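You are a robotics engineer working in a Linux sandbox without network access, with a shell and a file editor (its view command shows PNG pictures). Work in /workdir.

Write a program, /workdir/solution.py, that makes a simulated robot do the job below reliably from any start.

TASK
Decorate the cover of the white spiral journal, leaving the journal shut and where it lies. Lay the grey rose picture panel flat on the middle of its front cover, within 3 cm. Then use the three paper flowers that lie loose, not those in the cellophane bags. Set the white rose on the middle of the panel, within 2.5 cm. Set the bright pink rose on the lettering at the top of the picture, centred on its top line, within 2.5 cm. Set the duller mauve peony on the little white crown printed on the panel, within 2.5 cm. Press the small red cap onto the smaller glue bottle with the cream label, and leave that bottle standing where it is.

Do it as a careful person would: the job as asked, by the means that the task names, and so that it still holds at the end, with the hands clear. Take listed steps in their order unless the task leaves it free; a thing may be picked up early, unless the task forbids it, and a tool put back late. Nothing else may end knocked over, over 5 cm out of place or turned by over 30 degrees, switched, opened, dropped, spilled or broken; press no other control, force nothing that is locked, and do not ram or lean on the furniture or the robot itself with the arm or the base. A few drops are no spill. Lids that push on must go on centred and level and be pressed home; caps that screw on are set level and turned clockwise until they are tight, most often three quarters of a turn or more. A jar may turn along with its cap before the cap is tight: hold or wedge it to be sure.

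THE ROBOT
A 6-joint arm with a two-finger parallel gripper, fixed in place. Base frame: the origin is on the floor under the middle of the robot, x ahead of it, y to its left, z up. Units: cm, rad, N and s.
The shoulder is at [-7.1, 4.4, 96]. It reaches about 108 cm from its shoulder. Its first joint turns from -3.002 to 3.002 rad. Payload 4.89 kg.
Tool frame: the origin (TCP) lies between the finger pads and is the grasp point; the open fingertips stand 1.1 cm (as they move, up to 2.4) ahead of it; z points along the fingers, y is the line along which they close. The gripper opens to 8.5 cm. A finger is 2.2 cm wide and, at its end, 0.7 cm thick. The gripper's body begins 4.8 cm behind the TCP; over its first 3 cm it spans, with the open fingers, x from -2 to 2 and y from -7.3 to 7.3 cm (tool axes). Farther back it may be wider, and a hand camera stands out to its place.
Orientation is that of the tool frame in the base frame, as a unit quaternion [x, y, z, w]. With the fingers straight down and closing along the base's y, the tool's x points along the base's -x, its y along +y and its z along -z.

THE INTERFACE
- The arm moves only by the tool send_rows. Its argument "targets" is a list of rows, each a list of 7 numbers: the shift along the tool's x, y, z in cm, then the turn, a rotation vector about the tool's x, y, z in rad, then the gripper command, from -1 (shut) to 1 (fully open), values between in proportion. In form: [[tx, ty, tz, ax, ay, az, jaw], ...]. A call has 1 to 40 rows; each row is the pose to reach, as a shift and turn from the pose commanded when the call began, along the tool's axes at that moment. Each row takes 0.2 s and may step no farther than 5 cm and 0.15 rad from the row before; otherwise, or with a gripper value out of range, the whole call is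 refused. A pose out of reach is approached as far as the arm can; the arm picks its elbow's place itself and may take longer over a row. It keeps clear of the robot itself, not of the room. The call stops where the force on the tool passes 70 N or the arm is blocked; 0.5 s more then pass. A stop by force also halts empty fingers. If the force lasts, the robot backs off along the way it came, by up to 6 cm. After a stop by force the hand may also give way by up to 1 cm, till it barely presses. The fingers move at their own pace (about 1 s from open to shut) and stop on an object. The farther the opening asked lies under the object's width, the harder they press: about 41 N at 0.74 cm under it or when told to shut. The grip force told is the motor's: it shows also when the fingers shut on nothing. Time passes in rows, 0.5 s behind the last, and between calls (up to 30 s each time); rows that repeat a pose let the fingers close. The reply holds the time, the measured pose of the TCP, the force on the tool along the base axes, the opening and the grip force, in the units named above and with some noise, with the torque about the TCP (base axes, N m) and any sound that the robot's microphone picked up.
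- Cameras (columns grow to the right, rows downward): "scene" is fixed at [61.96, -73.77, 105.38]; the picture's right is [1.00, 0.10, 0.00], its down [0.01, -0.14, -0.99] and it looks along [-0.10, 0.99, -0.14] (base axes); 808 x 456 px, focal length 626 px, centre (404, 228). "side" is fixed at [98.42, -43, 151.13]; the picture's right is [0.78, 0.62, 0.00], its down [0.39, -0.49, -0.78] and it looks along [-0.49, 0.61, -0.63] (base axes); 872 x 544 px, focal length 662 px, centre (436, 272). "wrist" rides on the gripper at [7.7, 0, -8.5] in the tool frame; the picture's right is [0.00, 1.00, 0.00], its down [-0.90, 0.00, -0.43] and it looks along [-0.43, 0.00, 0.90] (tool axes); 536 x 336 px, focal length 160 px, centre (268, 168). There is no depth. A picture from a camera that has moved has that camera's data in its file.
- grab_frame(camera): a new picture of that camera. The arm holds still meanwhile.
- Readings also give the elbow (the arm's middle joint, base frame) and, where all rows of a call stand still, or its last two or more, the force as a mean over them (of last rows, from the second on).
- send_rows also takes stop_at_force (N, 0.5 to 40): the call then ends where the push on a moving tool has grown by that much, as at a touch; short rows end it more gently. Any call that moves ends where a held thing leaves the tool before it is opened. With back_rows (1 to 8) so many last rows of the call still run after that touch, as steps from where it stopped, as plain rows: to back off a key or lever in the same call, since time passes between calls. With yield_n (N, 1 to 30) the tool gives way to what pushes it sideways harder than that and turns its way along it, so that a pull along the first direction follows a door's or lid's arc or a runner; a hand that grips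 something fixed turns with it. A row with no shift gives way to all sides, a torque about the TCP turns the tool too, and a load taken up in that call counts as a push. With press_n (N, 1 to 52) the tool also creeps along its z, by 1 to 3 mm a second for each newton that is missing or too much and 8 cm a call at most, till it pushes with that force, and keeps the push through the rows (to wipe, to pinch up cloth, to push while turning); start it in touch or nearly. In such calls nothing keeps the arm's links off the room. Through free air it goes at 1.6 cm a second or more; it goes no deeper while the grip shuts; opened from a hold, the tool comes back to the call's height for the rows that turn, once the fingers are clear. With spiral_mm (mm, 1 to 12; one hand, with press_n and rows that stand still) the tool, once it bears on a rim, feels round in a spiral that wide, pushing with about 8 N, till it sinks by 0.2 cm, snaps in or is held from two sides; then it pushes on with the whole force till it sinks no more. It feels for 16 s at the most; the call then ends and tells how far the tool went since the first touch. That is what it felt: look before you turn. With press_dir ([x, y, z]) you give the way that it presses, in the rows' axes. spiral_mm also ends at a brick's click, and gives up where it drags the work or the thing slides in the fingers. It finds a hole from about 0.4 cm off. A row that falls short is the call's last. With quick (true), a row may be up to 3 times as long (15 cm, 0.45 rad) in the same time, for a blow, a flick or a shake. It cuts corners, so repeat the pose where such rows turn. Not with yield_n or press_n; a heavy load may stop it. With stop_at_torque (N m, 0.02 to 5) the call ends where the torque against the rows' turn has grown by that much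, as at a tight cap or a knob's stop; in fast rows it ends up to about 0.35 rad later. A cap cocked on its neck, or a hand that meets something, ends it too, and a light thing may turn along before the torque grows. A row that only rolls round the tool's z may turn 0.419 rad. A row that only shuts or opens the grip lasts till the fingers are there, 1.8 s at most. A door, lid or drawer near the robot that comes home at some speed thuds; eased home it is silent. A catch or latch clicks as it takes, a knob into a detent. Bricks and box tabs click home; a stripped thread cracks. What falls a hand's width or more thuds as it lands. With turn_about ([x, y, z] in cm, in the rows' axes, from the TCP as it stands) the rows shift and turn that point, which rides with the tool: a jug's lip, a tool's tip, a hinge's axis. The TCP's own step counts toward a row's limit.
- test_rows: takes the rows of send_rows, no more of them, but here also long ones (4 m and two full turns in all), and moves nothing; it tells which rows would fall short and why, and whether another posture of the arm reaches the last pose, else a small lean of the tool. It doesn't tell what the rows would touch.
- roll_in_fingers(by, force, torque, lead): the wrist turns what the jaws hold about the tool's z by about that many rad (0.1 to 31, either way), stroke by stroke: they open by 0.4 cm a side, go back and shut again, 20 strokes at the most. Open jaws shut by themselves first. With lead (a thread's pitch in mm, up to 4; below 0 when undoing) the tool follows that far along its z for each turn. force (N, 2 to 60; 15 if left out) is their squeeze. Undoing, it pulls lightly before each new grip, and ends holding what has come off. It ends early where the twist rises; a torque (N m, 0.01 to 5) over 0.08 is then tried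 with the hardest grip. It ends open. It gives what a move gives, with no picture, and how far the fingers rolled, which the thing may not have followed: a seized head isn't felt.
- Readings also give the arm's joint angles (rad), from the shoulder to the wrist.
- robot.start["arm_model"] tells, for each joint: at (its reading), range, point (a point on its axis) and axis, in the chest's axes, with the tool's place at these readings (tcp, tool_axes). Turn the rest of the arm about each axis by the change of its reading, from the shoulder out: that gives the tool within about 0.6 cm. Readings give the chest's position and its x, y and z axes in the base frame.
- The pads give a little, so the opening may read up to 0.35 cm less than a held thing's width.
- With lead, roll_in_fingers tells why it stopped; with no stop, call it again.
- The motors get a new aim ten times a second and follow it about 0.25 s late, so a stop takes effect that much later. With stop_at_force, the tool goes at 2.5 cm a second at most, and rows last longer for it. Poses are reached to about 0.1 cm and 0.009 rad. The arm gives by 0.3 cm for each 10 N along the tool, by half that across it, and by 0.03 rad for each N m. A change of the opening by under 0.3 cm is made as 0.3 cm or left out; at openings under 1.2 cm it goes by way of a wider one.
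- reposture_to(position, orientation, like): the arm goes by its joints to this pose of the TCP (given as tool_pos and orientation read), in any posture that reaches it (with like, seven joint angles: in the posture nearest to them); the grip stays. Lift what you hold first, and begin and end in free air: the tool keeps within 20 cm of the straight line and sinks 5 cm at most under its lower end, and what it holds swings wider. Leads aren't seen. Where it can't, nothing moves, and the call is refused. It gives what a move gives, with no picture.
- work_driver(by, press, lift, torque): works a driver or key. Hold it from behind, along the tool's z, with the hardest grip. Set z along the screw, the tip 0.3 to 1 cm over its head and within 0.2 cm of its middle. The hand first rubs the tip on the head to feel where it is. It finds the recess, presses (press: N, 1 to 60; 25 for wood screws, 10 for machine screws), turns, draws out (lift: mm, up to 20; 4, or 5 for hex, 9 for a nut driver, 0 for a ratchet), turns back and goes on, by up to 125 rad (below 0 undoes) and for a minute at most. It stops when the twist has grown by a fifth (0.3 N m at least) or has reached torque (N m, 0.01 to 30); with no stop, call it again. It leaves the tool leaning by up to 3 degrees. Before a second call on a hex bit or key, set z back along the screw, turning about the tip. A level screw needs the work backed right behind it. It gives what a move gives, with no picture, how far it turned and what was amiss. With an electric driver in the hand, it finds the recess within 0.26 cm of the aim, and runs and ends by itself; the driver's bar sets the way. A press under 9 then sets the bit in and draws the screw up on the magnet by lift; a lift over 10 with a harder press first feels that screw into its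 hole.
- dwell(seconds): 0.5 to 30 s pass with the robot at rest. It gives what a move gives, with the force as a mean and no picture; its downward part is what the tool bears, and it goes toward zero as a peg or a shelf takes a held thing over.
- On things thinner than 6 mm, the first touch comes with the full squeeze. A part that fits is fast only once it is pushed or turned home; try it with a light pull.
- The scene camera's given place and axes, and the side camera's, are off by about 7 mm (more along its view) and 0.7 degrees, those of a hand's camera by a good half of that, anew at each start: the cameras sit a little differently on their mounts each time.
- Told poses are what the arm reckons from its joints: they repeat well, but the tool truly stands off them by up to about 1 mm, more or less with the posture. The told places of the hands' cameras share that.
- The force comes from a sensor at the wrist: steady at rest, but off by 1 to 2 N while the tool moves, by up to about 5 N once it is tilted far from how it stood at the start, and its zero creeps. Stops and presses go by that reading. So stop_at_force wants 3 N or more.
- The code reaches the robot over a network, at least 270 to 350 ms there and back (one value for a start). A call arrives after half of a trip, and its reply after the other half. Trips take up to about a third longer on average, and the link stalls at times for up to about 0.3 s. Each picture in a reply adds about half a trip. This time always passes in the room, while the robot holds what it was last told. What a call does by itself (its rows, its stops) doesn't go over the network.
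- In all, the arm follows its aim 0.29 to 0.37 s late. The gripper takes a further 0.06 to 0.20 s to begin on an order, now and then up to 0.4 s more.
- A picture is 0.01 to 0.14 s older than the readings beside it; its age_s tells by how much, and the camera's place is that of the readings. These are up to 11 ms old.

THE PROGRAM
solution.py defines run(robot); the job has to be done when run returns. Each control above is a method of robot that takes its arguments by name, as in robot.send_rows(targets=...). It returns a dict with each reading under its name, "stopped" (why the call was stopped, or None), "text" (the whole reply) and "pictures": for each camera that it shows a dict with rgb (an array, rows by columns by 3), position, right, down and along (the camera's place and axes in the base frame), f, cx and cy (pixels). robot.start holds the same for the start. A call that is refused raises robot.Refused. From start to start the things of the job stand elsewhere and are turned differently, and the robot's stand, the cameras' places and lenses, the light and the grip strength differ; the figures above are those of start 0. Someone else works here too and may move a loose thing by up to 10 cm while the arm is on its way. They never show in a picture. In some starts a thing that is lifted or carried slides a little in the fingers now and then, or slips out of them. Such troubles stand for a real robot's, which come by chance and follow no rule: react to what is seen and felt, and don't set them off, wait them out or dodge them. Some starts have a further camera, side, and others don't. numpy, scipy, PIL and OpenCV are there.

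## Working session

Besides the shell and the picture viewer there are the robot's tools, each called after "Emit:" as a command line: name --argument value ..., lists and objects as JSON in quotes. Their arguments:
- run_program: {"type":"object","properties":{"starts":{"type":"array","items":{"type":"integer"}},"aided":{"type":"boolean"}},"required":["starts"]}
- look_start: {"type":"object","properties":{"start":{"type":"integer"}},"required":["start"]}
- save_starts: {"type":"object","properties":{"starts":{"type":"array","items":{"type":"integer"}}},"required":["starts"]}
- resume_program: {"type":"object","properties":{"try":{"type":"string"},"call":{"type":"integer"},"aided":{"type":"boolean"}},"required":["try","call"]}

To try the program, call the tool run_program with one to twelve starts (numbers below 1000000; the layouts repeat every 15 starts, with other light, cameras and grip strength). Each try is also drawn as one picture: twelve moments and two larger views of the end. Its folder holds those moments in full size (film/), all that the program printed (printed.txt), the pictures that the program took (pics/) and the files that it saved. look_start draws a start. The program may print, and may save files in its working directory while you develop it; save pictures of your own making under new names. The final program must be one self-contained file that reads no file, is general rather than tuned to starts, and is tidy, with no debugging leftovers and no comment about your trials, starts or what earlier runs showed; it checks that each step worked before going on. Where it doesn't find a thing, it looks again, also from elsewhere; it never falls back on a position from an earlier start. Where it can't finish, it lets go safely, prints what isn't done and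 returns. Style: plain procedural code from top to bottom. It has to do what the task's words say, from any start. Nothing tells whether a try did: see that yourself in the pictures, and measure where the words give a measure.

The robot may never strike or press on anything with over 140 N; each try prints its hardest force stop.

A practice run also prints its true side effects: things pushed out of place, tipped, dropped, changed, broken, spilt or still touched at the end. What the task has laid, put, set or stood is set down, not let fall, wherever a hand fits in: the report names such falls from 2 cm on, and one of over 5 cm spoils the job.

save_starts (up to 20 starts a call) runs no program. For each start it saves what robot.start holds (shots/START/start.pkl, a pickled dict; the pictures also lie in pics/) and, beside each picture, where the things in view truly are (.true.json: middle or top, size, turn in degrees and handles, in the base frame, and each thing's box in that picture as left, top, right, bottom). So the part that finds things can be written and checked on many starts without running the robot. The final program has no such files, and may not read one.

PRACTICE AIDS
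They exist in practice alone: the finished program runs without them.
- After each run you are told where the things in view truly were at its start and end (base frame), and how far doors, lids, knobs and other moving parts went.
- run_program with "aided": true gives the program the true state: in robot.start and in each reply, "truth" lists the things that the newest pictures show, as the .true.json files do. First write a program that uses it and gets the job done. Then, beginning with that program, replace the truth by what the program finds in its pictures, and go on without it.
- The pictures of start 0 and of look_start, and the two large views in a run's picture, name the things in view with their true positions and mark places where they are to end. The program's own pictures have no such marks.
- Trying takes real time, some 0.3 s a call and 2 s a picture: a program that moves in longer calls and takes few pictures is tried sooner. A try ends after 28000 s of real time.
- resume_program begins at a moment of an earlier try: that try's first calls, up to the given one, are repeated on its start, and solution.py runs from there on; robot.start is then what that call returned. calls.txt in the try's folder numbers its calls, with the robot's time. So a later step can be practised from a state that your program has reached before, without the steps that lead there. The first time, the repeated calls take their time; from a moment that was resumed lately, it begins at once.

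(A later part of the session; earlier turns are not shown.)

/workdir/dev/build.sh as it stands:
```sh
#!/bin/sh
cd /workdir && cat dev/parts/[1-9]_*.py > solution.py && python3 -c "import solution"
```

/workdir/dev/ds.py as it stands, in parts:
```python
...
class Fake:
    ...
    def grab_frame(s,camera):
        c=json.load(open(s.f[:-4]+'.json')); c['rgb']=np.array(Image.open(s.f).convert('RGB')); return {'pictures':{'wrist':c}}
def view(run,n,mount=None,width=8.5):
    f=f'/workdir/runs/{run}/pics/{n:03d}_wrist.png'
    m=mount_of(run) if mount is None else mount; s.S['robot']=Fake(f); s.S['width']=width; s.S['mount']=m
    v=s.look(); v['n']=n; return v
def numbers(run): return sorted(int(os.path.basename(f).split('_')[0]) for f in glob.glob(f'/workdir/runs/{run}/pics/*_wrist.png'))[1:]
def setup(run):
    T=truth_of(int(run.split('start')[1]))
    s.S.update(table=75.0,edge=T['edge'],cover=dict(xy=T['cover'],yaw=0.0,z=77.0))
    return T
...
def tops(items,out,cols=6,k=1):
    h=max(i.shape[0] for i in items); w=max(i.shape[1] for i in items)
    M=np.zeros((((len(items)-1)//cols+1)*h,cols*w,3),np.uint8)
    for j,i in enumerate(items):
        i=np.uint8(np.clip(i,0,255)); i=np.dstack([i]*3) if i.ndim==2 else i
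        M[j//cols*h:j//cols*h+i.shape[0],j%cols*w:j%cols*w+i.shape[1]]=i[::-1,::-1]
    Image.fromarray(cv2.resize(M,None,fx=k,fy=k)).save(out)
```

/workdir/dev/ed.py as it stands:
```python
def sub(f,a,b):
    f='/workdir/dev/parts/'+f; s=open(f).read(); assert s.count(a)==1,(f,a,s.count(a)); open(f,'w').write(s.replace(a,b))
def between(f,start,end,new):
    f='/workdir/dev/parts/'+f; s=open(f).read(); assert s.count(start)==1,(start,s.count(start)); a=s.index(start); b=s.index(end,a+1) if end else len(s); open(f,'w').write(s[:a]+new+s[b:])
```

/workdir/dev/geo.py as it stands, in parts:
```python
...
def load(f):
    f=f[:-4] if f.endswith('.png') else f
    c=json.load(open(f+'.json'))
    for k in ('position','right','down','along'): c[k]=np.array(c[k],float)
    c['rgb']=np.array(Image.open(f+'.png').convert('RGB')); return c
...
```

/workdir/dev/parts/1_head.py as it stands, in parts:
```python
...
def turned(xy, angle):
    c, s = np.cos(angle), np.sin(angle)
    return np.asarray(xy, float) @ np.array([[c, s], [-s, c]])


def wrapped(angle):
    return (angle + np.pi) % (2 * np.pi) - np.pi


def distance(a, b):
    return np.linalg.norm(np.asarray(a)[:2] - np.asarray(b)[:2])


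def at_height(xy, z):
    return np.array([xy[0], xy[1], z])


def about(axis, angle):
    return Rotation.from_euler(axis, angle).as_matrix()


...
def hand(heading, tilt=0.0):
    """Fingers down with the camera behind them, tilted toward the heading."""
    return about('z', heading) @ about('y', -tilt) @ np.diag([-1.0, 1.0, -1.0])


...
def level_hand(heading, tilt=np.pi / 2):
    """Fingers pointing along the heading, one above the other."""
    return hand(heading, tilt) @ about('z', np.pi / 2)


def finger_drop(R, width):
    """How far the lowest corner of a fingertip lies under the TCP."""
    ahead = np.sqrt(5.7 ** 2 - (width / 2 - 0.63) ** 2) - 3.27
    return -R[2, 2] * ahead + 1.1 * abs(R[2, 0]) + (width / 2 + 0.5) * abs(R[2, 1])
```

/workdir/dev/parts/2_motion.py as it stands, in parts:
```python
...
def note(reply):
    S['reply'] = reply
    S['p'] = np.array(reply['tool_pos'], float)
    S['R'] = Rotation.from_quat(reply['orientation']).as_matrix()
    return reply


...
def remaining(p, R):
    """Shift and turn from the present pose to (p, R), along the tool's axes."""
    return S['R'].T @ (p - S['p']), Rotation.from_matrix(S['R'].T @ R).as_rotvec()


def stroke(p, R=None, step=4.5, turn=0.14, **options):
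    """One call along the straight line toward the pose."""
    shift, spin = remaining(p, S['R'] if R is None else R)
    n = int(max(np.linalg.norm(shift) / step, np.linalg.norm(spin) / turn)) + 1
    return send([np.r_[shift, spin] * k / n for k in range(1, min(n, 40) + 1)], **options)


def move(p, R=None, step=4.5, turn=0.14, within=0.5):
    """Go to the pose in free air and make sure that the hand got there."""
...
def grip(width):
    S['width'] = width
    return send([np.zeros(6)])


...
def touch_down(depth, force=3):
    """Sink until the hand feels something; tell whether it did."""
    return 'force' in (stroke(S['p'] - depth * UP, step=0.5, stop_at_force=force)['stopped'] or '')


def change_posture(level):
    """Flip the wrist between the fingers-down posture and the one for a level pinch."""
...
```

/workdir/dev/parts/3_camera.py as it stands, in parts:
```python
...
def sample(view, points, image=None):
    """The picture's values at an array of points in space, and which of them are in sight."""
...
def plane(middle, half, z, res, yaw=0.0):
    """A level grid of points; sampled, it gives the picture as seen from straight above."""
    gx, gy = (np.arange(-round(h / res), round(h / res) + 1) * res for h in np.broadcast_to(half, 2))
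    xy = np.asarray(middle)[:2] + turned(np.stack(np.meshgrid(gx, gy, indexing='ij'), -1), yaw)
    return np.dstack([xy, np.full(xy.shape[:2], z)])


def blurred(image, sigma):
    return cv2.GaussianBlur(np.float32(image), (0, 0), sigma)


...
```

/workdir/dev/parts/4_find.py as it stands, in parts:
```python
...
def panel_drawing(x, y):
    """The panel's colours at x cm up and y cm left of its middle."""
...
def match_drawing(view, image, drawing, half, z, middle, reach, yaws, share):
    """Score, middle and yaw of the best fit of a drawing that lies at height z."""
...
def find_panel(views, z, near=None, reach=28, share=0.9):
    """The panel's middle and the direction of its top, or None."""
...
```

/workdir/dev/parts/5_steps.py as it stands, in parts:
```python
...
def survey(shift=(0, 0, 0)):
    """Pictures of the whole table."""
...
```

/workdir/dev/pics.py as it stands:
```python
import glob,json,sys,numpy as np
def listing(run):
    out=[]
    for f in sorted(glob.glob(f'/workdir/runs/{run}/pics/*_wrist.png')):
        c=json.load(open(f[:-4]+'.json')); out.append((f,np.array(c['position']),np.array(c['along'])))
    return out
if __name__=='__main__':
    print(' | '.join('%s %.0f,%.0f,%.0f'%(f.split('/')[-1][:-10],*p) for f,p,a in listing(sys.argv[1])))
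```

Emit:
resume_program --try "018_start24" --call 122

```text
start 24: the program ran to its end; ended at 229 s after 2 calls; force stops 0; side effects: rose white broken; full-blown white paper rose was let fall 4 cm into its place; picture: runs/021_start24/film.png
truly, at the start (base frame, cm): rose picture panel middle [39.7, 52.6, 75.1], turned -90.0 degrees; front of the white journal top [96.0, 21.2, 77.0], turned -90.0 degrees; full-blown white paper rose middle [84.0, 35.3, 76.0], turned 47.0 degrees; full-blown pink paper rose middle [83.7, 40.8, 76.0], turned -90.0 degrees; back of the picture panel, along its top edge top [45.1, 52.6, 75.0], turned 90.0 degrees; paper peony middle [65.0, 40.5, 76.0], turned -90.0 degrees; lower right corner of the picture panel top [36.1, 49.8, 75.1], turned -90.0 degrees; paper glue bottle middle [43.7, -5.8, 80.6], turned -21.0 degrees; red nozzle cap middle [49.0, -5.0, 76.4], turned -90.0 degrees; ivory paper rosebud middle [70.6, -2.6, 75.7], turned -12.0 degrees; small pale pink paper rose middle [72.8, -2.2, 75.9], turned -120.0 degrees; small pale pink paper rose middle [71.6, -5.1, 75.9], turned 89.0 degrees; small pale pink paper rose middle [74.6, -1.2, 76.4], turned 119.0 degrees; pale pink paper rosebud middle [73.9, -4.2, 75.8], turned 155.0 degrees; small ivory paper rose middle [76.3, -0.4, 75.8], turned 30.0 degrees; medium pale pink paper rose middle [76.0, -3.4, 76.0], turned -117.0 degrees
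truly, at the end (base frame, cm): rose picture panel middle [96.5, 21.3, 77.1], turned -91.0 degrees; front of the white journal top [96.0, 21.2, 77.0], turned -90.0 degrees; full-blown white paper rose middle [83.5, 33.9, 76.0], turned -60.0 degrees; full-blown pink paper rose middle [83.7, 40.8, 76.0], turned -90.0 degrees; back of the picture panel, along its top edge top [101.9, 21.2, 77.0], turned 89.0 degrees; paper peony middle [65.0, 40.5, 76.0], turned -90.0 degrees; lower right corner of the picture panel top [92.8, 18.6, 77.2], turned -91.0 degrees; paper glue bottle middle [43.7, -5.8, 80.6], turned -21.0 degrees; large deep pink paper rose middle [84.3, 44.8, 76.1], turned -90.0 degrees; large cream paper rose middle [81.0, 44.5, 76.1], turned -33.0 degrees; medium deep pink paper rose middle [87.3, 45.1, 76.0], turned -59.0 degrees; bag of deep pink roses middle [84.2, 47.4, 75.8]; large deep pink paper rose middle [85.3, 48.3, 75.9], turned 96.0 degrees; large cream paper rose middle [82.3, 48.4, 75.9], turned -106.0 degrees; small pale pink paper rose middle [88.2, 48.5, 75.7], turned 15.0 degrees; white journal cover middle [96.0, 22.0, 76.9], turned to -0.0 degrees (shut 0.0, open 180.0)
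truly, parts that move: second chipboard page of the white journal turns from 0 (shut) to 180 (open) degrees: -0 at the start, -0 to -0 on the way, -0 at the end; white journal cover turns from 0 (shut) to 180 (open) degrees: -0 at the start, -0 to -0 on the way, -0 at the end
```

```bash
cd /workdir && cat > solution.py <<'EOF'
import numpy as np
def run(robot):
    def g(w,n=1,z=0): return robot.send_rows(targets=[[0,0,z,0,0,0,2*w/8.5-1]]*n)
    def f(w):
        r=[g(w,2) for _ in range(3)]
        return np.mean([x['gripper_width'] for x in r]), [x['grip_force'] for x in r]
    for w in np.arange(3.3,2.2,-0.1):
        g(w+0.45); g(w); a,b=f(w); print('%.2f %.2f'%(w,a),b)
        if np.mean(b)>1.5: break
    for k in range(5):
        r=g(w,1,-1); print('up',r['gripper_width'],r['grip_force'],r['stopped'],f(w))
EOF
```

```text
(no output)
```

Emit:
resume_program --try "018_start24" --call 97

```text
start 24: the program ran to its end; ended at 280 s after 60 calls; force stops 0; side effects: rose white is still touched; picture: runs/022_start24/film.png
truly, at the start (base frame, cm): rose picture panel middle [39.7, 52.6, 75.1], turned -90.0 degrees; front of the white journal top [96.0, 21.2, 77.0], turned -90.0 degrees; full-blown white paper rose middle [84.0, 35.3, 76.0], turned 47.0 degrees; full-blown pink paper rose middle [83.7, 40.8, 76.0], turned -90.0 degrees; back of the picture panel, along its top edge top [45.1, 52.6, 75.0], turned 90.0 degrees; paper peony middle [65.0, 40.5, 76.0], turned -90.0 degrees; lower right corner of the picture panel top [36.1, 49.8, 75.1], turned -90.0 degrees; paper glue bottle middle [43.7, -5.8, 80.6], turned -21.0 degrees; red nozzle cap middle [49.0, -5.0, 76.4], turned -90.0 degrees; ivory paper rosebud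 middle [70.6, -2.6, 75.7], turned -12.0 degrees; small pale pink paper rose middle [72.8, -2.2, 75.9], turned -120.0 degrees; small pale pink paper rose middle [71.6, -5.1, 75.9], turned 89.0 degrees; small pale pink paper rose middle [74.6, -1.2, 76.4], turned 119.0 degrees; pale pink paper rosebud middle [73.9, -4.2, 75.8], turned 155.0 degrees; small ivory paper rose middle [76.3, -0.4, 75.8], turned 30.0 degrees; medium pale pink paper rose middle [76.0, -3.4, 76.0], turned -117.0 degrees
truly, at the end (base frame, cm): rose picture panel middle [96.5, 21.3, 77.1], turned -91.0 degrees; front of the white journal top [96.0, 21.2, 77.0], turned -90.0 degrees; full-blown white paper rose middle [84.0, 35.2, 80.9], turned 43.0 degrees; full-blown pink paper rose middle [83.7, 40.8, 76.0], turned -90.0 degrees; back of the picture panel, along its top edge top [101.9, 21.2, 77.0], turned 89.0 degrees; paper peony middle [65.0, 40.5, 76.0], turned -90.0 degrees; lower right corner of the picture panel top [92.8, 18.6, 77.2], turned -91.0 degrees; paper glue bottle middle [43.7, -5.8, 80.6], turned -21.0 degrees; large deep pink paper rose middle [84.3, 44.8, 76.1], turned -90.0 degrees; large cream paper rose middle [81.0, 44.5, 76.1], turned -33.0 degrees; medium deep pink paper rose middle [87.3, 45.1, 76.0], turned -59.0 degrees; bag of deep pink roses middle [84.2, 47.4, 75.8]; large deep pink paper rose middle [85.3, 48.3, 75.9], turned 96.0 degrees; large cream paper rose middle [82.3, 48.4, 75.9], turned -106.0 degrees; small pale pink paper rose middle [88.2, 48.5, 75.7], turned 15.0 degrees; second chipboard page of the white journal middle [96.0, 22.2, 76.5], turned to -0.0 degrees (shut 0.0, open 180.0)
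truly, parts that move: white journal cover turns from 0 (shut) to 180 (open) degrees: -0 at the start, -0 to -0 on the way, -0 at the end; second chipboard page of the white journal turns from 0 (shut) to 180 (open) degrees: -0 at the start, -0 to -0 on the way, -0 at the end; third chipboard page of the white journal turns from 0 (shut) to 180 (open) degrees: -0 at the start, -0 to -0 on the way, -0 at the end; fourth chipboard page of the white journal turns from 0 (shut) to 180 (open) degrees: -0 at the start, -0 to -0 on the way, -0 at the end; fifth chipboard page of the white journal turns from 0 (shut) to 180 (open) degrees: -0 at the start, -0 to -0 on the way, -0 at the end; sixth chipboard page of the white journal turns from 0 (shut) to 180 (open) degrees: -0 at the start, -0 to -0 on the way, -0 at the end; seventh chipboard page of the white journal turns from 0 (shut) to 180 (open) degrees: -0 at the start, -0 to -0 on the way, -0 at the end; eighth chipboard page of the white journal turns from 0 (shut) to 180 (open) degrees: -0 at the start, -0 to -0 on the way, -0 at the end
3.30 3.28 [0.0, 0.0, 0.0]
3.20 3.20 [0.0, 0.1, 0.1]
3.10 3.12 [0.5, 0.4, 0.0]
3.00 3.01 [0.6, 0.3, 0.2]
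2.90 2.85 [0.4, 0.9, 0.4]
2.80 2.75 [0.9, 1.4, 1.3]
2.70 2.69 [1.5, 1.5, 1.4]
2.60 2.40 [3.3, 3.8, 3.4]
up 2.4 3.8 None (np.float64(2.4), [3.7, 3.9, 3.2])
up 2.4 3.9 None (np.float64(2.4), [3.7, 3.6, 3.9])
up 2.4 3.6 None (np.float64(2.4), [3.6, 3.4, 3.6])
up 2.4 3.6 None (np.float64(2.4), [3.9, 3.2, 3.4])
up 2.4 3.8 None (np.float64(2.4), [3.8, 4.0, 4.1])
```

```bash
cd /workdir && cat > solution.py <<'EOF'
import numpy as np
def run(robot):
    def g(w,n=1,z=0): return robot.send_rows(targets=[[0,0,z*(k+1)/n,0,0,0,2*w/8.5-1] for k in range(n)])
    def f(w):
        r=[g(w,2) for _ in range(3)]
        return np.mean([x['gripper_width'] for x in r]), [x['grip_force'] for x in r]
    for w in (3.1,2.75):
        g(w); print(w,f(w))
    for k in range(7): g(w,1,-1)
    print(f(w)); g(5); g(5,2)
EOF
```

```text
(no output)
```

Emit:
resume_program --try "018_start24" --call 97

```text
start 24: the program ran to its end; ended at 217 s after 20 calls; force stops 0; side effects: rose white was dropped, not set down; full-blown white paper rose was let fall 7 cm into its place; picture: runs/023_start24/film.png
truly, at the start (base frame, cm): rose picture panel middle [39.7, 52.6, 75.1], turned -90.0 degrees; front of the white journal top [96.0, 21.2, 77.0], turned -90.0 degrees; full-blown white paper rose middle [84.0, 35.3, 76.0], turned 47.0 degrees; full-blown pink paper rose middle [83.7, 40.8, 76.0], turned -90.0 degrees; back of the picture panel, along its top edge top [45.1, 52.6, 75.0], turned 90.0 degrees; paper peony middle [65.0, 40.5, 76.0], turned -90.0 degrees; lower right corner of the picture panel top [36.1, 49.8, 75.1], turned -90.0 degrees; paper glue bottle middle [43.7, -5.8, 80.6], turned -21.0 degrees; red nozzle cap middle [49.0, -5.0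, 76.4], turned -90.0 degrees; ivory paper rosebud middle [70.6, -2.6, 75.7], turned -12.0 degrees; small pale pink paper rose middle [72.8, -2.2, 75.9], turned -120.0 degrees; small pale pink paper rose middle [71.6, -5.1, 75.9], turned 89.0 degrees; small pale pink paper rose middle [74.6, -1.2, 76.4], turned 119.0 degrees; pale pink paper rosebud middle [73.9, -4.2, 75.8], turned 155.0 degrees; small ivory paper rose middle [76.3, -0.4, 75.8], turned 30.0 degrees; medium pale pink paper rose middle [76.0, -3.4, 76.0], turned -117.0 degrees
truly, at the end (base frame, cm): rose picture panel middle [96.5, 21.3, 77.1], turned -91.0 degrees; front of the white journal top [96.0, 21.2, 77.0], turned -90.0 degrees; full-blown white paper rose middle [83.3, 36.0, 76.0], turned 122.0 degrees; full-blown pink paper rose middle [83.7, 40.8, 76.0], turned -90.0 degrees; back of the picture panel, along its top edge top [101.9, 21.2, 77.0], turned 89.0 degrees; paper peony middle [65.0, 40.5, 76.0], turned -90.0 degrees; lower right corner of the picture panel top [92.8, 18.6, 77.2], turned -91.0 degrees; paper glue bottle middle [43.7, -5.8, 80.6], turned -21.0 degrees; large deep pink paper rose middle [84.3, 44.8, 76.1], turned -90.0 degrees; large cream paper rose middle [81.0, 44.5, 76.1], turned -33.0 degrees; medium deep pink paper rose middle [87.3, 45.1, 76.0], turned -59.0 degrees; bag of deep pink roses middle [84.2, 47.4, 75.8]; large deep pink paper rose middle [85.3, 48.3, 75.9], turned 96.0 degrees; large cream paper rose middle [82.3, 48.4, 75.9], turned -106.0 degrees; small pale pink paper rose middle [88.2, 48.5, 75.7], turned 15.0 degrees; second chipboard page of the white journal middle [96.0, 22.2, 76.5], turned to -0.0 degrees (shut 0.0, open 180.0)
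truly, parts that move: second chipboard page of the white journal turns from 0 (shut) to 180 (open) degrees: -0 at the start, -0 to -0 on the way, -0 at the end; white journal cover turns from 0 (shut) to 180 (open) degrees: -0 at the start, -0 to -0 on the way, -0 at the end
3.1 (np.float64(3.1199999999999997), [0.4, 0.4, 1.0])
2.75 (np.float64(2.7999999999999994), [0.8, 1.2, 0.9])
(np.float64(2.7999999999999994), [0.9, 1.4, 1.4])
```

```bash
cd /workdir && sh dev/build.sh; for r in 017_start20 018_start21 018_start22 018_start23 018_start24; do echo == $r; grep -E "panel 0|touch" runs/$r/dev.txt | head -14 | cut -c1-60 | tr -s ' ' | sed 's/expected.*//' | tr '\n' ';'; echo; done; grep -E "STOP|TROUBLE" runs/018_start19/dev.txt | cut -c1-150; python3 dev/pics.py 018_start19 | tr '|' '\n' | sed -n '18,32p' | tr '\n' '|'
```

```text
== 017_start20
 46 panel 0.94 [37.87 53.37] -0.4; 58 panel 0.94 [37.94 53.38] -0.1; 65 panel 0.31 [37.66 55.83] 179.6; 67 panel 0.93 [42.77 45.9 ] -0.3; 74 panel 0.90 [42.81 45.87] -0.0; 76 touch [45.76 45.94 77.36] ; 88 panel 0.94 [27.34 51.4 ] -0.3; 93 panel 0.91 [27.27 51.41] 0.5; 96 touch [30.32 51.4 77.33] ; 101 panel 0.93 [25.85 51.92] 0.3; 179 panel 0.71 [91.01 21.58] 0.2;
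== 018_start21
 46 panel 0.93 [40.9 52.76] -0.2; 57 panel 0.93 [41. 52.77] -0.2; 62 panel 0.88 [40.98 52.75] 0.4; 65 touch [43.97 52.75 77.35] ; 74 panel 0.93 [31.67 52.76] 0.3; 78 panel 0.88 [31.66 52.76] 0.3; 81 touch [34.64 52.74 77.37] ; 86 panel 0.93 [30.8 52.76] -0.4; 156 panel 0.76 [96.39 21.49] -0.6; 497 cap touch [ 3.606e+01 -3.000e-02 8.727e+01] [0.0, -0;
== 018_start22
 49 panel 0.93 [40.24 54.73] -0.0; 61 panel 0.92 [40.18 54.82] -0.0; 67 panel 0.88 [40.13 54.84] 0.1; 70 touch [43.19 54.86 77.36] ; 78 panel 0.92 [32.05 55.01] -0.3; 84 panel 0.86 [32. 55.03] 0.3; 87 touch [35.11 55.01 77.37] ; 92 panel 0.92 [30.9 55. ] 0.3; 167 panel 0.74 [96.51 21.48] -0.1; 620 cap touch [31.01 13. 87.28] [0.5, 0.0, -0.6] True T;
== 018_start23
 45 panel 0.94 [38.35 49.49] -0.1; 57 panel 0.93 [38.36 49.5 ] 0.1; 63 panel 0.89 [38.38 49.47] 0.3; 65 touch [41.33 49.54 77.37] ; 73 panel 0.93 [32.21 51.49] 0.3; 78 panel 0.86 [32.2 51.47] 0.1; 81 touch [35.26 51.47 77.38] ; 86 panel 0.93 [30.91 51.9 ] 0.1; 158 panel 0.74 [95.84 16.54] 0.7; 502 cap touch [41.92 9.11 87.75] [-0.2, -0.3, -0.5] True;
== 018_start24
 49 panel 0.89 [39.7 52.46] -0.1; 62 panel 0.90 [39.75 52.53] -0.0; 69 panel 0.86 [39.72 52.5 ] 0.2; 72 touch [42.73 52.55 77.35] ; 81 panel 0.89 [31.89 52.6 ] -0.1; 86 panel 0.87 [31.89 52.59] 0.2; 89 touch [34.9 52.65 77.35] ; 95 panel 0.89 [30.71 52.57] -0.2; 171 panel 0.71 [96.51 21.38] -0.9; 600 cap touch [43.64 -5.72 87.13] [-0.1, 0.0, -0.2] True ;
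  117 STOP [58.86 50.45 84.57] 0.0 21.7 stopped in row 11: the held thing left the tool; the commanded pose is now the measured one
  118 TROUBLE the panel is not in the fingers
  302 TROUBLE the panel would not come to the table's edge
  428 TROUBLE the panel would not come to the table's edge
  551 TROUBLE the panel would not come to the table's edge
  701 TROUBLE the panel would not come to the table's edge
 081 49,52,89 | 094 96,24,102 | 098 53,52,108 | 100 61,44,108 | 103 60,51,103 | 108 57,51,87 | 116 29,52,103 | 118 23,49,109 | 121 33,45,109 | 126 39,47,87 | 135 43,52,103 | 140 39,47,87 | 148 43,52,103 | 154 39,47,87 | 162 43,52,102 |
```

```bash
cd /workdir/dev && python3 - <<'EOF'
from ds import *
run='018_start19'; T=setup(run); items=[]
for n in (103,116,121,135,148,162):
    items.append(s.sample(view(run,n),s.plane((52,53),(20,16),75.1,0.125))[0])
tops(items,'../view/a.png',6,1)
EOF
sed -n '104,132p' ../runs/018_start19/calls.txt | tr '\n' ';'
```

```text
104 193.3 s send_rows;105 199.0 s send_rows;106 200.1 s send_rows;107 201.8 s send_rows;108 203.8 s send_rows;109 204.2 s grab_frame;110 205.8 s send_rows;111 207.9 s send_rows;112 209.4 s send_rows;113 210.7 s send_rows;114 211.1 s grab_frame;115 213.5 s send_rows;116 214.6 s send_rows;117 218.4 s send_rows;118 219.5 s send_rows;119 221.2 s send_rows;120 222.5 s send_rows;121 222.8 s grab_frame;122 224.4 s send_rows;123 226.6 s send_rows;124 228.1 s send_rows;125 229.3 s send_rows;126 229.7 s grab_frame;127 232.0 s send_rows;128 233.1 s send_rows;129 236.9 s send_rows;130 238.0 s send_rows;131 239.7 s send_rows;132 241.0 s send_rows;
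```

View /workdir/view/a.png

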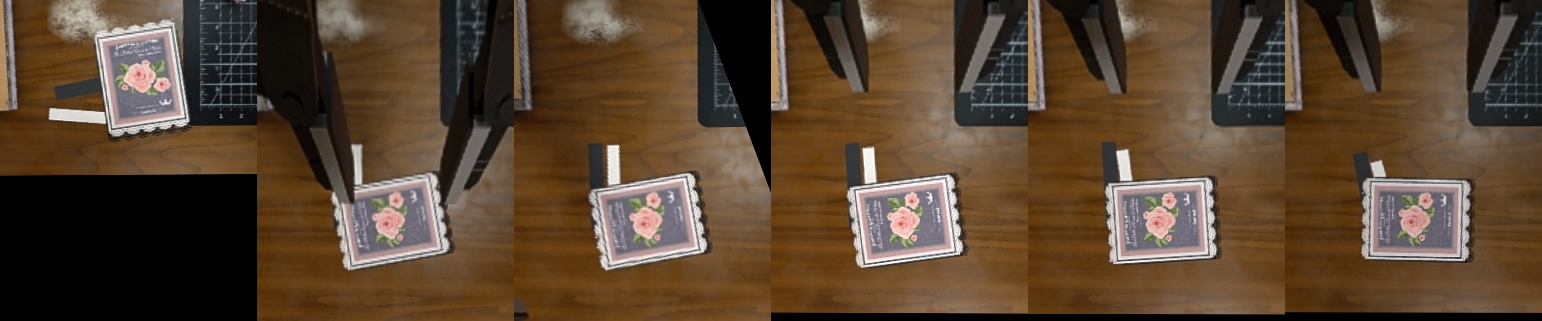

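```bash
cd /workdir && cat > dev/exp.sh <<'EOF'
#!/bin/sh
# build solution.py with the run() from stdin appended
cd /workdir && cat dev/parts/[1-9]_*.py > solution.py && cat dev/exp_base.py - >> solution.py
EOF
cat > dev/exp_base.py <<'EOF'


def init(robot):
    S.clear()
    S.update(robot=robot, width=FULL_OPEN, level=False, held=None, mount=np.zeros(6), height_felt=False,
             last_seen={}, taken=set(), placed=[])
    note(robot.start)


def true(key):
    for t in S['robot'].grab_frame(camera='wrist')['truth']:
        if t['name'].startswith(key): return t


def true_panel():
    t = true('rose picture')
    return dict(xy=np.array(t['centre'][:2]), yaw=wrapped(np.radians(t['yaw'] + 90)), z=t['centre'][2])

EOF
sh dev/exp.sh <<'EOF'
def drag(shift, turn, opening, force, off=(0,0), step=0.6):
    panel = true_panel(); spot = panel['xy'] + off
    R = hand(-turn/2); touch = at_height(spot, 75.1 + finger_drop(R, opening))
    grip(opening); move(touch + 4*UP, R); move(touch + 1.0*UP); touch_down(2.5); z0=S['p'][2]
    stroke(S['p'], press_n=force); f0=S['reply']['contact_force']
    end = panel['xy'] + shift + turned(off, turn)
    r = stroke(at_height(end, S['p'][2]), about('z', turn) @ S['R'], step, 0.06, press_n=force, press_dir=(-S['R'][2]).tolist())
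    miss = (S['p'][:2]-end).round(1); dz=round(S['p'][2]-z0,2)
    move(S['p'] + 3*UP)
    now = true_panel()
    print(shift, turn, 'open', opening, 'F', force, 'off', off, '->', (now['xy']-panel['xy']).round(1), round(wrapped(now['yaw']-panel['yaw']),2), 'hand miss', miss, dz, f0, r['contact_force'], r['stopped'])

def run(robot):
    init(robot); S['table']=75.0
    fly(np.array([45,50,95.]),0)
    drag([0,-14],0.9,7,4); drag([0,14],-0.9,7,8)
    drag([0,-14],0.9,4,8); drag([0,10],-0.9,7,8)
    drag([0,0],0.6,7,8); drag([0,0],-0.6,8.5,12)
    drag([-8,-8],0,7,8,(3,0)); drag([8,0],0,7,8,(3,0),1.2)
EOF
```

```text
(no output)
```

Emit:
run_program --starts '[19]' --aided true

```text
start 19: the program ran to its end; ended at 110 s after 74 calls; force stops 0; side effects: none; picture: runs/024_start19/film.png
truly, at the start (base frame, cm): rose picture panel middle [44.6, 53.1, 75.1], turned -90.0 degrees; front of the white journal top [96.0, 21.2, 77.0], turned -90.0 degrees; full-blown white paper rose middle [82.9, 37.5, 76.0], turned -90.0 degrees; full-blown pink paper rose middle [83.7, 40.8, 76.0], turned -90.0 degrees; back of the picture panel, along its top edge top [50.0, 53.1, 75.0], turned 90.0 degrees; paper peony middle [72.9, 37.6, 76.0], turned -90.0 degrees; lower right corner of the picture panel top [41.0, 50.3, 75.1], turned -90.0 degrees; paper glue bottle middle [52.8, 13.9, 80.6], turned 124.0 degrees; white card offcut middle [57.5, 58.0, 75.0], its own corners [[57.2, 63.0, 75.0], [56.5, 53.0, 75.0], [57.9, 53.0, 75.0], [58.6, 62.9, 75.0]], 100% lying open
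truly, at the end (base frame, cm): rose picture panel middle [40.2, 40.8, 75.1], turned -81.0 degrees; front of the white journal top [96.0, 21.2, 77.0], turned -90.0 degrees; full-blown white paper rose middle [82.9, 37.5, 76.0], turned -90.0 degrees; full-blown pink paper rose middle [83.7, 40.8, 76.0], turned -90.0 degrees; back of the picture panel, along its top edge top [45.5, 41.6, 75.0], turned 99.0 degrees; paper peony middle [72.9, 37.6, 76.0], turned -90.0 degrees; lower right corner of the picture panel top [37.0, 37.4, 75.1], turned -81.0 degrees; paper glue bottle middle [52.8, 13.9, 80.6], turned 124.0 degrees; white card offcut middle [57.5, 58.0, 75.0], its own corners [[57.2, 63.0, 75.0], [56.5, 53.0, 75.0], [57.9, 53.0, 75.0], [58.6, 62.9, 75.0]], 100% lying open; black card offcut middle [61.5, 57.0, 75.0], its own corners [[59.5, 62.1, 75.0], [61.8, 51.5, 75.0], [63.5, 51.9, 75.0], [61.3, 62.5, 75.0]], 100% lying open; card sheet middle [70.9, 21.1, 75.2], its own corners [[56.7, 31.8, 75.2], [57.2, 9.8, 75.2], [85.2, 10.4, 75.2], [84.6, 32.4, 75.2]], 100% lying open; large cream paper rose middle [81.0, 44.5, 76.1], turned -33.0 degrees; large cream paper rose middle [82.3, 48.4, 75.9], turned -106.0 degrees; large deep pink paper rose middle [84.3, 44.8, 76.1], turned -90.0 degrees; bag of deep pink roses middle [84.2, 47.4, 75.8]; brown journal cover middle [68.0, 75.0, 76.7], turned to -0.0 degrees (shut 0.0, open 180.0)
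truly, parts that move: brown journal cover turns from 0 (shut) to 180 (open) degrees: -0 at the start, -0 to -0 on the way, -0 at the end; first chipboard page of the brown journal turns from 0 (shut) to 180 (open) degrees: -0 at the start, -0 to -0 on the way, -0 at the end; second chipboard page of the brown journal turns from 0 (shut) to 180 (open) degrees: -0 at the start, -0 to -0 on the way, -0 at the end; third chipboard page of the brown journal turns from 0 (shut) to 180 (open) degrees: -0 at the start, -0 to -0 on the way, -0 at the end; fourth chipboard page of the brown journal turns from 0 (shut) to 180 (open) degrees: -0 at the start, -0 to -0 on the way, -0 at the end; fifth chipboard page of the brown journal turns from 0 (shut) to 180 (open) degrees: -0 at the start, -0 to -0 on the way, -0 at the end
[0, -14] 0.9 open 7 F 4 off (0, 0) -> [ -1.3 -11.3] 0.52 hand miss [ 0.1 -0.1] -0.05 [0.4, 0.6, 2.2] [0.7, 1.3, 4.0] None
[0, 14] -0.9 open 7 F 8 off (0, 0) -> [-1.3 11. ] -0.52 hand miss [ 0.  -0.1] -0.13 [-1.0, -0.1, 5.2] [0.5, -2.3, 7.2] None
[0, -14] 0.9 open 4 F 8 off (0, 0) -> [ -0.5 -12.5] 0.66 hand miss [0.1 0.1] -0.04 [-1.1, -0.6, 6.4] [-0.6, 3.2, 7.1] None
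[0, 10] -0.9 open 7 F 8 off (0, 0) -> [-0.9  6.6] -0.47 hand miss [0.1 0. ] -0.12 [-0.8, -0.4, 5.2] [0.5, -0.9, 6.9] None
[0, 0] 0.6 open 7 F 8 off (0, 0) -> [ 0.1 -0.1] 0.0 hand miss [ 0.1 -0. ] 0.05 [-0.6, 0.0, 5.2] [-0.6, 1.2, 4.2] None
[0, 0] -0.6 open 8.5 F 12 off (0, 0) -> [-0.3  0.1] -0.02 hand miss [0.1 0. ] -0.15 [-0.9, -0.6, 7.1] [1.6, -2.3, 10.8] None
[-8, -8] 0 open 7 F 8 off (3, 0) -> [-7.3 -6.2] -0.02 hand miss [0.2 0.1] -0.1 [-0.8, 0.1, 4.6] [2.7, 3.4, 8.2] None
[8, 0] 0 open 7 F 8 off (3, 0) -> [7.1 0.1] 0.0 hand miss [-0.1  0. ] -0.05 [-1.8, -0.3, 6.2] [-3.9, -0.1, 7.5] None
```

```bash
cd /workdir && sh dev/exp.sh <<'EOF'
def run(robot):
    init(robot); S['table']=75.0
    fly(np.array([45,50,100.]),0); grip(0)
    change_posture(True)
    R0=level_hand(PINCH_HEADING); arm=np.array([3.8,0,0])+2.4*R0[:,2]
    def pose(xy,z,h):
        tilt=about('z',np.radians(h)-PINCH_HEADING)@about('y',np.radians(25))
        return at_height(xy,z)-tilt@arm, tilt@R0
    first=True
    for edge,cy in ((23,17),(23,22),(28,17),(28,27)):
        move(*pose((edge+5.5,52),82,35))
        for gx,gy,h in ((22,7,0),(22,7,10),(22,7,20),(27,7,0),(27,7,-10),(22,12,0),(22,12,10),(27,12,0)):
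            way=[(edge+5.5,52,35),(edge+gx,cy+gy,h),(edge+48,cy+gy,h),(edge+68,cy,35)]
            rows=[]
            for a,b in zip(way,way[1:]):
                for k in range(1,7):
                    x,y,hh=np.array(a)+(np.array(b)-a)*k/6
                    sh,sp=remaining(*pose((x,y),82,hh)); rows.append([*map(float,sh),*map(float,sp),-1])
            r=robot.test_rows(targets=rows)
            print(edge,cy,gx,gy,h,r['text'][:330 if first else 110].replace('\n',' ')); first=False
EOF
```

```text
(no output)
```

Emit:
run_program --starts '[17]' --aided true

```text
start 17: the program ran to its end; ended at 25 s after 40 calls; force stops 0; side effects: none; picture: runs/025_start17/film.png
truly, at the start (base frame, cm): rose picture panel middle [28.0, 51.2, 75.1], turned -90.0 degrees; front of the white journal top [91.0, 21.2, 77.0], turned -90.0 degrees; full-blown white paper rose middle [77.9, 37.5, 76.0], turned -90.0 degrees; full-blown pink paper rose middle [78.7, 40.8, 76.0], turned -90.0 degrees; back of the picture panel, along its top edge top [33.4, 51.2, 75.0], turned 90.0 degrees; paper peony middle [54.1, 40.5, 76.0], turned -90.0 degrees; lower right corner of the picture panel top [24.4, 48.4, 75.1], turned -90.0 degrees; paper glue bottle middle [30.9, -14.9, 80.6], turned -172.0 degrees; card sheet middle [65.9, 21.1, 75.2], its own corners [[51.6, 31.8, 75.2], [52.2, 9.8, 75.2], [80.2, 10.5, 75.2], [79.6, 32.5, 75.2]], 100% lying open; craft mat middle [74.2, 15.9, 75.1], turned -90.0 degrees; red nozzle cap middle [44.0, -5.0, 76.4], turned -90.0 degrees; lace border strip middle [75.2, 13.0, 75.3], its own corners [[77.9, 18.4, 75.3], [69.4, 11.7, 75.3], [72.5, 7.7, 75.3], [81.0, 14.4, 75.3]], 100% lying open; black card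 offcut middle [56.5, 57.0, 75.0], its own corners [[54.5, 62.1, 75.0], [56.7, 51.5, 75.0], [58.5, 51.9, 75.0], [56.3, 62.5, 75.0]], 100% lying open; white card offcut middle [52.5, 58.0, 75.0], its own corners [[52.2, 63.0, 75.0], [51.5, 53.1, 75.0], [52.8, 53.0, 75.0], [53.5, 62.9, 75.0]], 100% lying open; ivory paper rosebud middle [65.6, -2.6, 75.7], turned -12.0 degrees; large cream paper rose middle [75.9, 44.5, 76.1], turned -32.0 degrees
truly, at the end (base frame, cm): rose picture panel middle [28.0, 51.2, 75.1], turned -90.0 degrees; front of the white journal top [91.0, 21.2, 77.0], turned -90.0 degrees; full-blown white paper rose middle [77.9, 37.5, 76.0], turned -90.0 degrees; full-blown pink paper rose middle [78.7, 40.8, 76.0], turned -90.0 degrees; back of the picture panel, along its top edge top [33.4, 51.2, 75.0], turned 90.0 degrees; paper peony middle [54.1, 40.5, 76.0], turned -90.0 degrees; lower right corner of the picture panel top [24.4, 48.4, 75.1], turned -90.0 degrees; paper glue bottle middle [30.9, -14.9, 80.6], turned -172.0 degrees; white card offcut middle [52.5, 58.0, 75.0], its own corners [[52.2, 63.0, 75.0], [51.5, 53.1, 75.0], [52.8, 53.0, 75.0], [53.5, 62.9, 75.0]], 100% lying open; black card offcut middle [56.5, 57.0, 75.0], its own corners [[54.5, 62.1, 75.0], [56.7, 51.5, 75.0], [58.5, 51.9, 75.0], [56.3, 62.5, 75.0]], 100% lying open; brown journal cover middle [63.0, 75.0, 76.7], turned to -0.0 degrees (shut 0.0, open 180.0); first chipboard page of the brown journal middle [63.0, 75.2, 76.5], turned to -0.0 degrees (shut 0.0, open 180.0); second chipboard page of the brown journal middle [63.0, 75.2, 76.2], turned to -0.0 degrees (shut 0.0, open 180.0); third chipboard page of the brown journal middle [63.0, 75.2, 76.0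], turned to -0.0 degrees (shut 0.0, open 180.0); fourth chipboard page of the brown journal middle [63.0, 75.2, 75.8], turned to -0.0 degrees (shut 0.0, open 180.0); fifth chipboard page of the brown journal middle [63.0, 75.2, 75.6], turned to -0.0 degrees (shut 0.0, open 180.0)
truly, parts that move: brown journal cover turns from 0 (shut) to 180 (open) degrees: -0 at the start, -0 to -0 on the way, -0 at the end; first chipboard page of the brown journal turns from 0 (shut) to 180 (open) degrees: -0 at the start, -0 to -0 on the way, -0 at the end; second chipboard page of the brown journal turns from 0 (shut) to 180 (open) degrees: -0 at the start, -0 to -0 on the way, -0 at the end; third chipboard page of the brown journal turns from 0 (shut) to 180 (open) degrees: -0 at the start, -0 to -0 on the way, -0 at the end; fourth chipboard page of the brown journal turns from 0 (shut) to 180 (open) degrees: -0 at the start, -0 to -0 on the way, -0 at the end; fifth chipboard page of the brown journal turns from 0 (shut) to 180 (open) degrees: -0 at the start, -0 to -0 on the way, -0 at the end
23 17 22 7 0 every row is in reach
23 17 22 7 10 every row is in reach
23 17 22 7 20 every row is in reach
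23 17 27 7 0 every row is in reach
23 17 27 7 -10 every row is in reach
23 17 22 12 0 every row is in reach
23 17 22 12 10 every row is in reach
23 17 27 12 0 every row is in reach
23 22 22 7 0 every row is in reach
23 22 22 7 10 every row is in reach
23 22 22 7 20 every row is in reach
23 22 27 7 0 every row is in reach
23 22 27 7 -10 every row is in reach
23 22 22 12 0 every row is in reach
23 22 22 12 10 every row is in reach
23 22 27 12 0 every row is in reach
28 17 22 7 0 every row is in reach
28 17 22 7 10 every row is in reach
28 17 22 7 20 every row is in reach
28 17 27 7 0 every row is in reach
28 17 27 7 -10 every row is in reach
28 17 22 12 0 every row is in reach
28 17 22 12 10 every row is in reach
28 17 27 12 0 every row is in reach
28 27 22 7 0 every row is in reach
28 27 22 7 10 every row is in reach
28 27 22 7 20 every row is in reach
28 27 27 7 0 every row is in reach
28 27 27 7 -10 every row is in reach
28 27 22 12 0 every row is in reach
28 27 22 12 10 every row is in reach
28 27 27 12 0 every row is in reach
```

```bash
cd /workdir/dev && sh build.sh && cat > t6.py <<'EOF'
from ds import *
def cover_views(run):
    T=setup(run); seq=[]
    for n in numbers(run):
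        p=json.load(open(f'/workdir/runs/{run}/pics/{n:03d}_wrist.json'))['position']
        if s.distance(p,T['cover']+[0,2])<2.5 and 100<p[2]<104 and (not seq or n>seq[-1]+1): seq.append(n)
    return seq
RUNS=['018_start22','018_start18','018_start21','018_start23','018_start24','017_start20','017_start17','017_start19']
if __name__=='__main__':
    ims=[]
    for run in RUNS:
        T=setup(run); v=view(run,cover_views(run)[1]); p=s.find_panel([v],77.1,T['cover'],9,0.6)
        ims.append(s.sample(v,s.plane(p['xy'],(7.5,6),77.1,0.025,p['yaw']))[0])
    m=np.mean(ims,0); g=s.plane((0,0),(7.5,6),0,0.025); d=s.panel_drawing(g[...,0],g[...,1])
    for im in (m,d):
        im[20::40,::4]=(0,255,255); im[::4,::40]=(0,255,255)
    tops([m,d],'../view/a.png',2,1.3)
    for x,y in ((0.5,0),(2.6,2.5),(-2,2.5),(4,0),(0,3.8),(0,4.5),(0,5.0),(-5.3,0),(-5.8,0),(-6.5,0),(6,0),(6.5,0),(1.7,-2),(-1.6,0.6),(-3.8,0)): print((x,y),m[int(300+x*40)-5:int(300+x*40)+5,int(240+y*40)-5:int(240+y*40)+5].mean((0,1)).round().astype(int),end=' ')
EOF
python3 t6.py
```

```text
(0.5, 0) [230 190 187] (2.6, 2.5) [140 146 153] (-2, 2.5) [112 119 135] (4, 0) [157 172 188] (0, 3.8) [205 186 190] (0, 4.5) [207 215 215] (0, 5.0) [177 191 193] (-5.3, 0) [142 150 150] (-5.8, 0) [199 207 207] (-6.5, 0) [129 141 151] (6, 0) [181 193 194] (6.5, 0) [232 239 239] (1.7, -2) [117 141 105] (-1.6, 0.6) [115 113 128] (-3.8, 0) [143 150 160] 
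```

View /workdir/view/a.png

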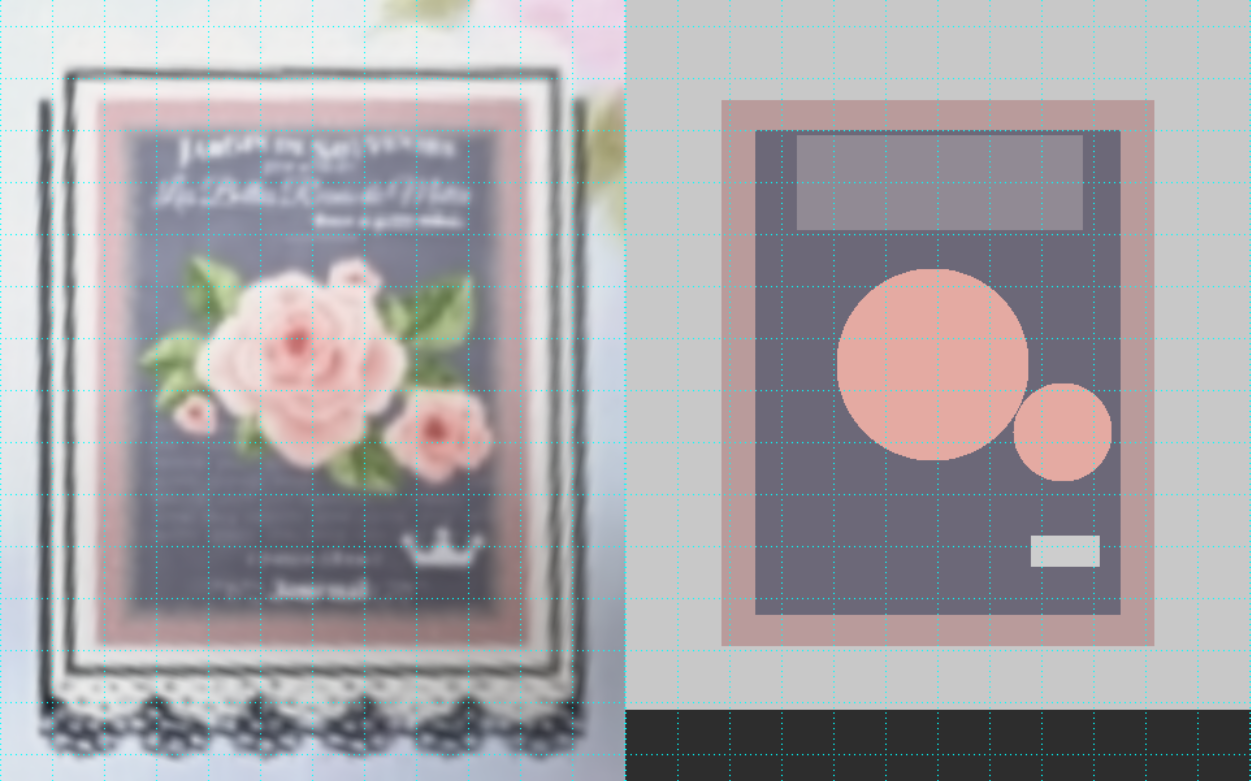

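```bash
cd /workdir/dev && python3 - <<'EOF'
from ed import *
between('4_find.py','def panel_drawing','def cover_drawing','''def panel_drawing(x, y):
    """The panel's colours at x cm up and y cm left of its middle."""
    def box(x0, x1, y0, y1):
        return (x >= x0) & (x <= x1) & (y >= y0) & (y <= y1)

    def discs(*circles):
        return np.any([np.hypot(x - cx, y - cy) < r for cx, cy, r in circles], 0)

    colours = np.full(x.shape + (3,), 90, np.float32)
    colours[x > -6.1] = 205
    colours[box(-5.5, 6.2, -4.8, 4.75)] = 90
    colours[box(-5.3, 6.05, -4.6, 4.55)] = 205
    colours[box(-4.9, 5.6, -4.15, 4.15)] = (185, 155, 155)
    colours[box(-4.3, 5.0, -3.5, 3.5)] = (104, 102, 116)
    colours[box(3.1, 4.9, -2.8, 2.7)] = (145, 142, 152)
    colours[box(-3.4, -2.8, -3.1, -1.8)] = 180
    colours[discs((1.4, -2.3, 0.75), (-1.3, -1.0, 0.65), (0.4, 2.6, 0.6), (1.9, 1.9, 0.5))] = (130, 145, 100)
    colours[discs((0.5, 0.15, 1.85), (-0.8, -2.4, 0.95), (2.1, -0.8, 0.45), (-0.4, 2.25, 0.4))] = (225, 182, 175)
    return colours


''')
between('4_find.py','def find_panel','def find_cover','''def find_panel(views, z, near=None, reach=28, share=0.9, yaws=np.radians(np.arange(-180, 180, 10))):
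    """The panel's middle and the direction of its top, or None."""
    fits = [match_drawing(v, v['rgb'], panel_drawing, (6.4, 5.0), z, v['eye'] if near is None else near, reach,
                          yaws, share) for v in views]
    score, xy, yaw = max(fits, key=lambda fit: fit[0])
    dev(' panel %.2f' % score, xy.round(2), round(np.degrees(yaw), 1))  # DEV
    return dict(xy=xy, yaw=yaw, z=z) if score > 0.66 else None


''')
EOF
sh build.sh; python3 - <<'EOF'
from t6 import *
log=[]; s.dev=lambda *a: log.append(a)
def sc(*a,**k): s.find_panel(*a,**k); return log[-1][0][-4:]
for run in RUNS:
    T=setup(run); cv=cover_views(run); V=survey(run); flip=np.radians(np.arange(90,270,10))
    print(run,'empty',sc([view(run,cv[0])],77.1,T['cover'],9,0.6),'on',sc([view(run,cv[1])],77.1,T['cover'],9,0.6),'flip',sc([view(run,cv[1])],77.1,T['cover'],9,0.6,flip),
      'table',sc([V[3]],75.1,T['panel'],5),'flip',sc([V[3]],75.1,T['panel'],5,0.9,flip),'elsewhere',sc([V[0],V[2],V[6],V[7]],75.1))
EOF
```

```text
018_start22 empty 0.34 on 0.82 flip 0.48 table 0.91 flip 0.75 elsewhere 0.48
018_start18 empty 0.32 on 0.83 flip 0.49 table 0.91 flip 0.75 elsewhere 0.40
018_start21 empty 0.34 on 0.84 flip 0.49 table 0.92 flip 0.74 elsewhere 0.40
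018_start23 empty 0.34 on 0.81 flip 0.45 table 0.92 flip 0.75 elsewhere 0.46
018_start24 empty 0.35 on 0.79 flip 0.44 table 0.90 flip 0.72 elsewhere 0.39
017_start20 empty 0.31 on 0.78 flip 0.44 table 0.92 flip 0.75 elsewhere 0.47
017_start17 empty 0.35 on 0.78 flip 0.44 table 0.91 flip 0.74 elsewhere 0.43
017_start19 empty 0.39 on 0.82 flip 0.46 table 0.90 flip 0.75 elsewhere 0.41
```

```bash
cd /workdir/dev && cat > t7.py <<'EOF'
from t6 import *
from scipy import ndimage
def cmap(before,after,T):
    grid = s.plane(T['cover'], (11, 8.5), 77.8, 0.1)
    (old, seen), (new, _) = s.sample(before, grid), s.sample(after, grid)
    old, new = np.log(np.float32(old) + 20), np.log(np.float32(new) + 20)
    top = np.log(272)
    gain = np.median((new - old)[seen & (np.maximum(old, new).max(2) < top-0.08)], 0)
    old, new = (s.blurred(np.minimum(image, top - np.maximum(gain, 0)),2.5) for image in (old, new - gain))
    def f(im): return np.dstack([im.mean(2)/0.2,(im[...,0]-im[...,1])/0.07,(im[...,2]-im[...,1])/0.09])
    old,new=f(old),f(new); slack=np.ones((3,3))
    ch = np.maximum(new - cv2.dilate(old, slack), 0) + np.maximum(cv2.erode(old, slack) - new, 0)
    ch=np.clip(np.linalg.norm(ch,axis=2)-0.15,0,0.6)/0.6*seen
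    return grid,ch,ndimage.gaussian_filter(ch,11,mode='constant')
items=[]
for run in RUNS:
    T=setup(run); cv=cover_views(run)[1:]; V=[view(run,n) for n in cv]; out=[]
    for a,b in zip(V,V[1:]):
        g,ch,m=cmap(a,b,T); i,j=np.unravel_index(m.argmax(),m.shape); items.append(ch*255)
        out.append('%.2f@%s/%.2f'%(m.max(),(g[i,j,:2]-T['cover']).round(1),np.where(np.linalg.norm(g-g[i,j],axis=2)>4,m,0).max()))
    print(run[4:],' '.join(out))
tops(items,'../view/a.png',13,0.7)
EOF
python3 t7.py
```

```text
start22 0.49@[ 0.7 -0.8]/0.09 0.07@[-5.1 -8.2]/0.03 0.06@[-5.  -8.3]/0.05 0.71@[ 5.3 -0.5]/0.05 0.48@[-3.  -3.2]/0.06
start18 0.64@[ 0.2 -0.5]/0.09 0.10@[-7. -8.]/0.04 0.74@[ 4.9 -0.4]/0.09 0.45@[-3.2 -2.9]/0.12
start21 0.62@[ 0.7 -0.7]/0.05 0.73@[ 4.9 -0.3]/0.06 0.05@[-5.  -8.2]/0.04 0.43@[-2.8 -3.1]/0.07
start23 0.09@[-0.9 -8.2]/0.08 0.66@[ 0.  -0.4]/0.14 0.72@[ 4.9 -0.4]/0.13 0.47@[-3.4 -3. ]/0.14
start24 0.06@[ 1.2 -8.2]/0.03 0.44@[-4.1  4.8]/0.04 0.53@[-4.2  4.7]/0.52 0.65@[ 5.4 -0.2]/0.04 0.50@[-2.3 -3.1]/0.07
start20 0.70@[ 0.2 -0.3]/0.11 0.11@[ 2.  -8.2]/0.04 0.73@[ 4.8 -0.3]/0.10 0.46@[-3.3 -3.2]/0.10
start17 0.56@[-3.2 -3.1]/0.22
start19 0.48@[-2.9 -2.7]/0.04
```

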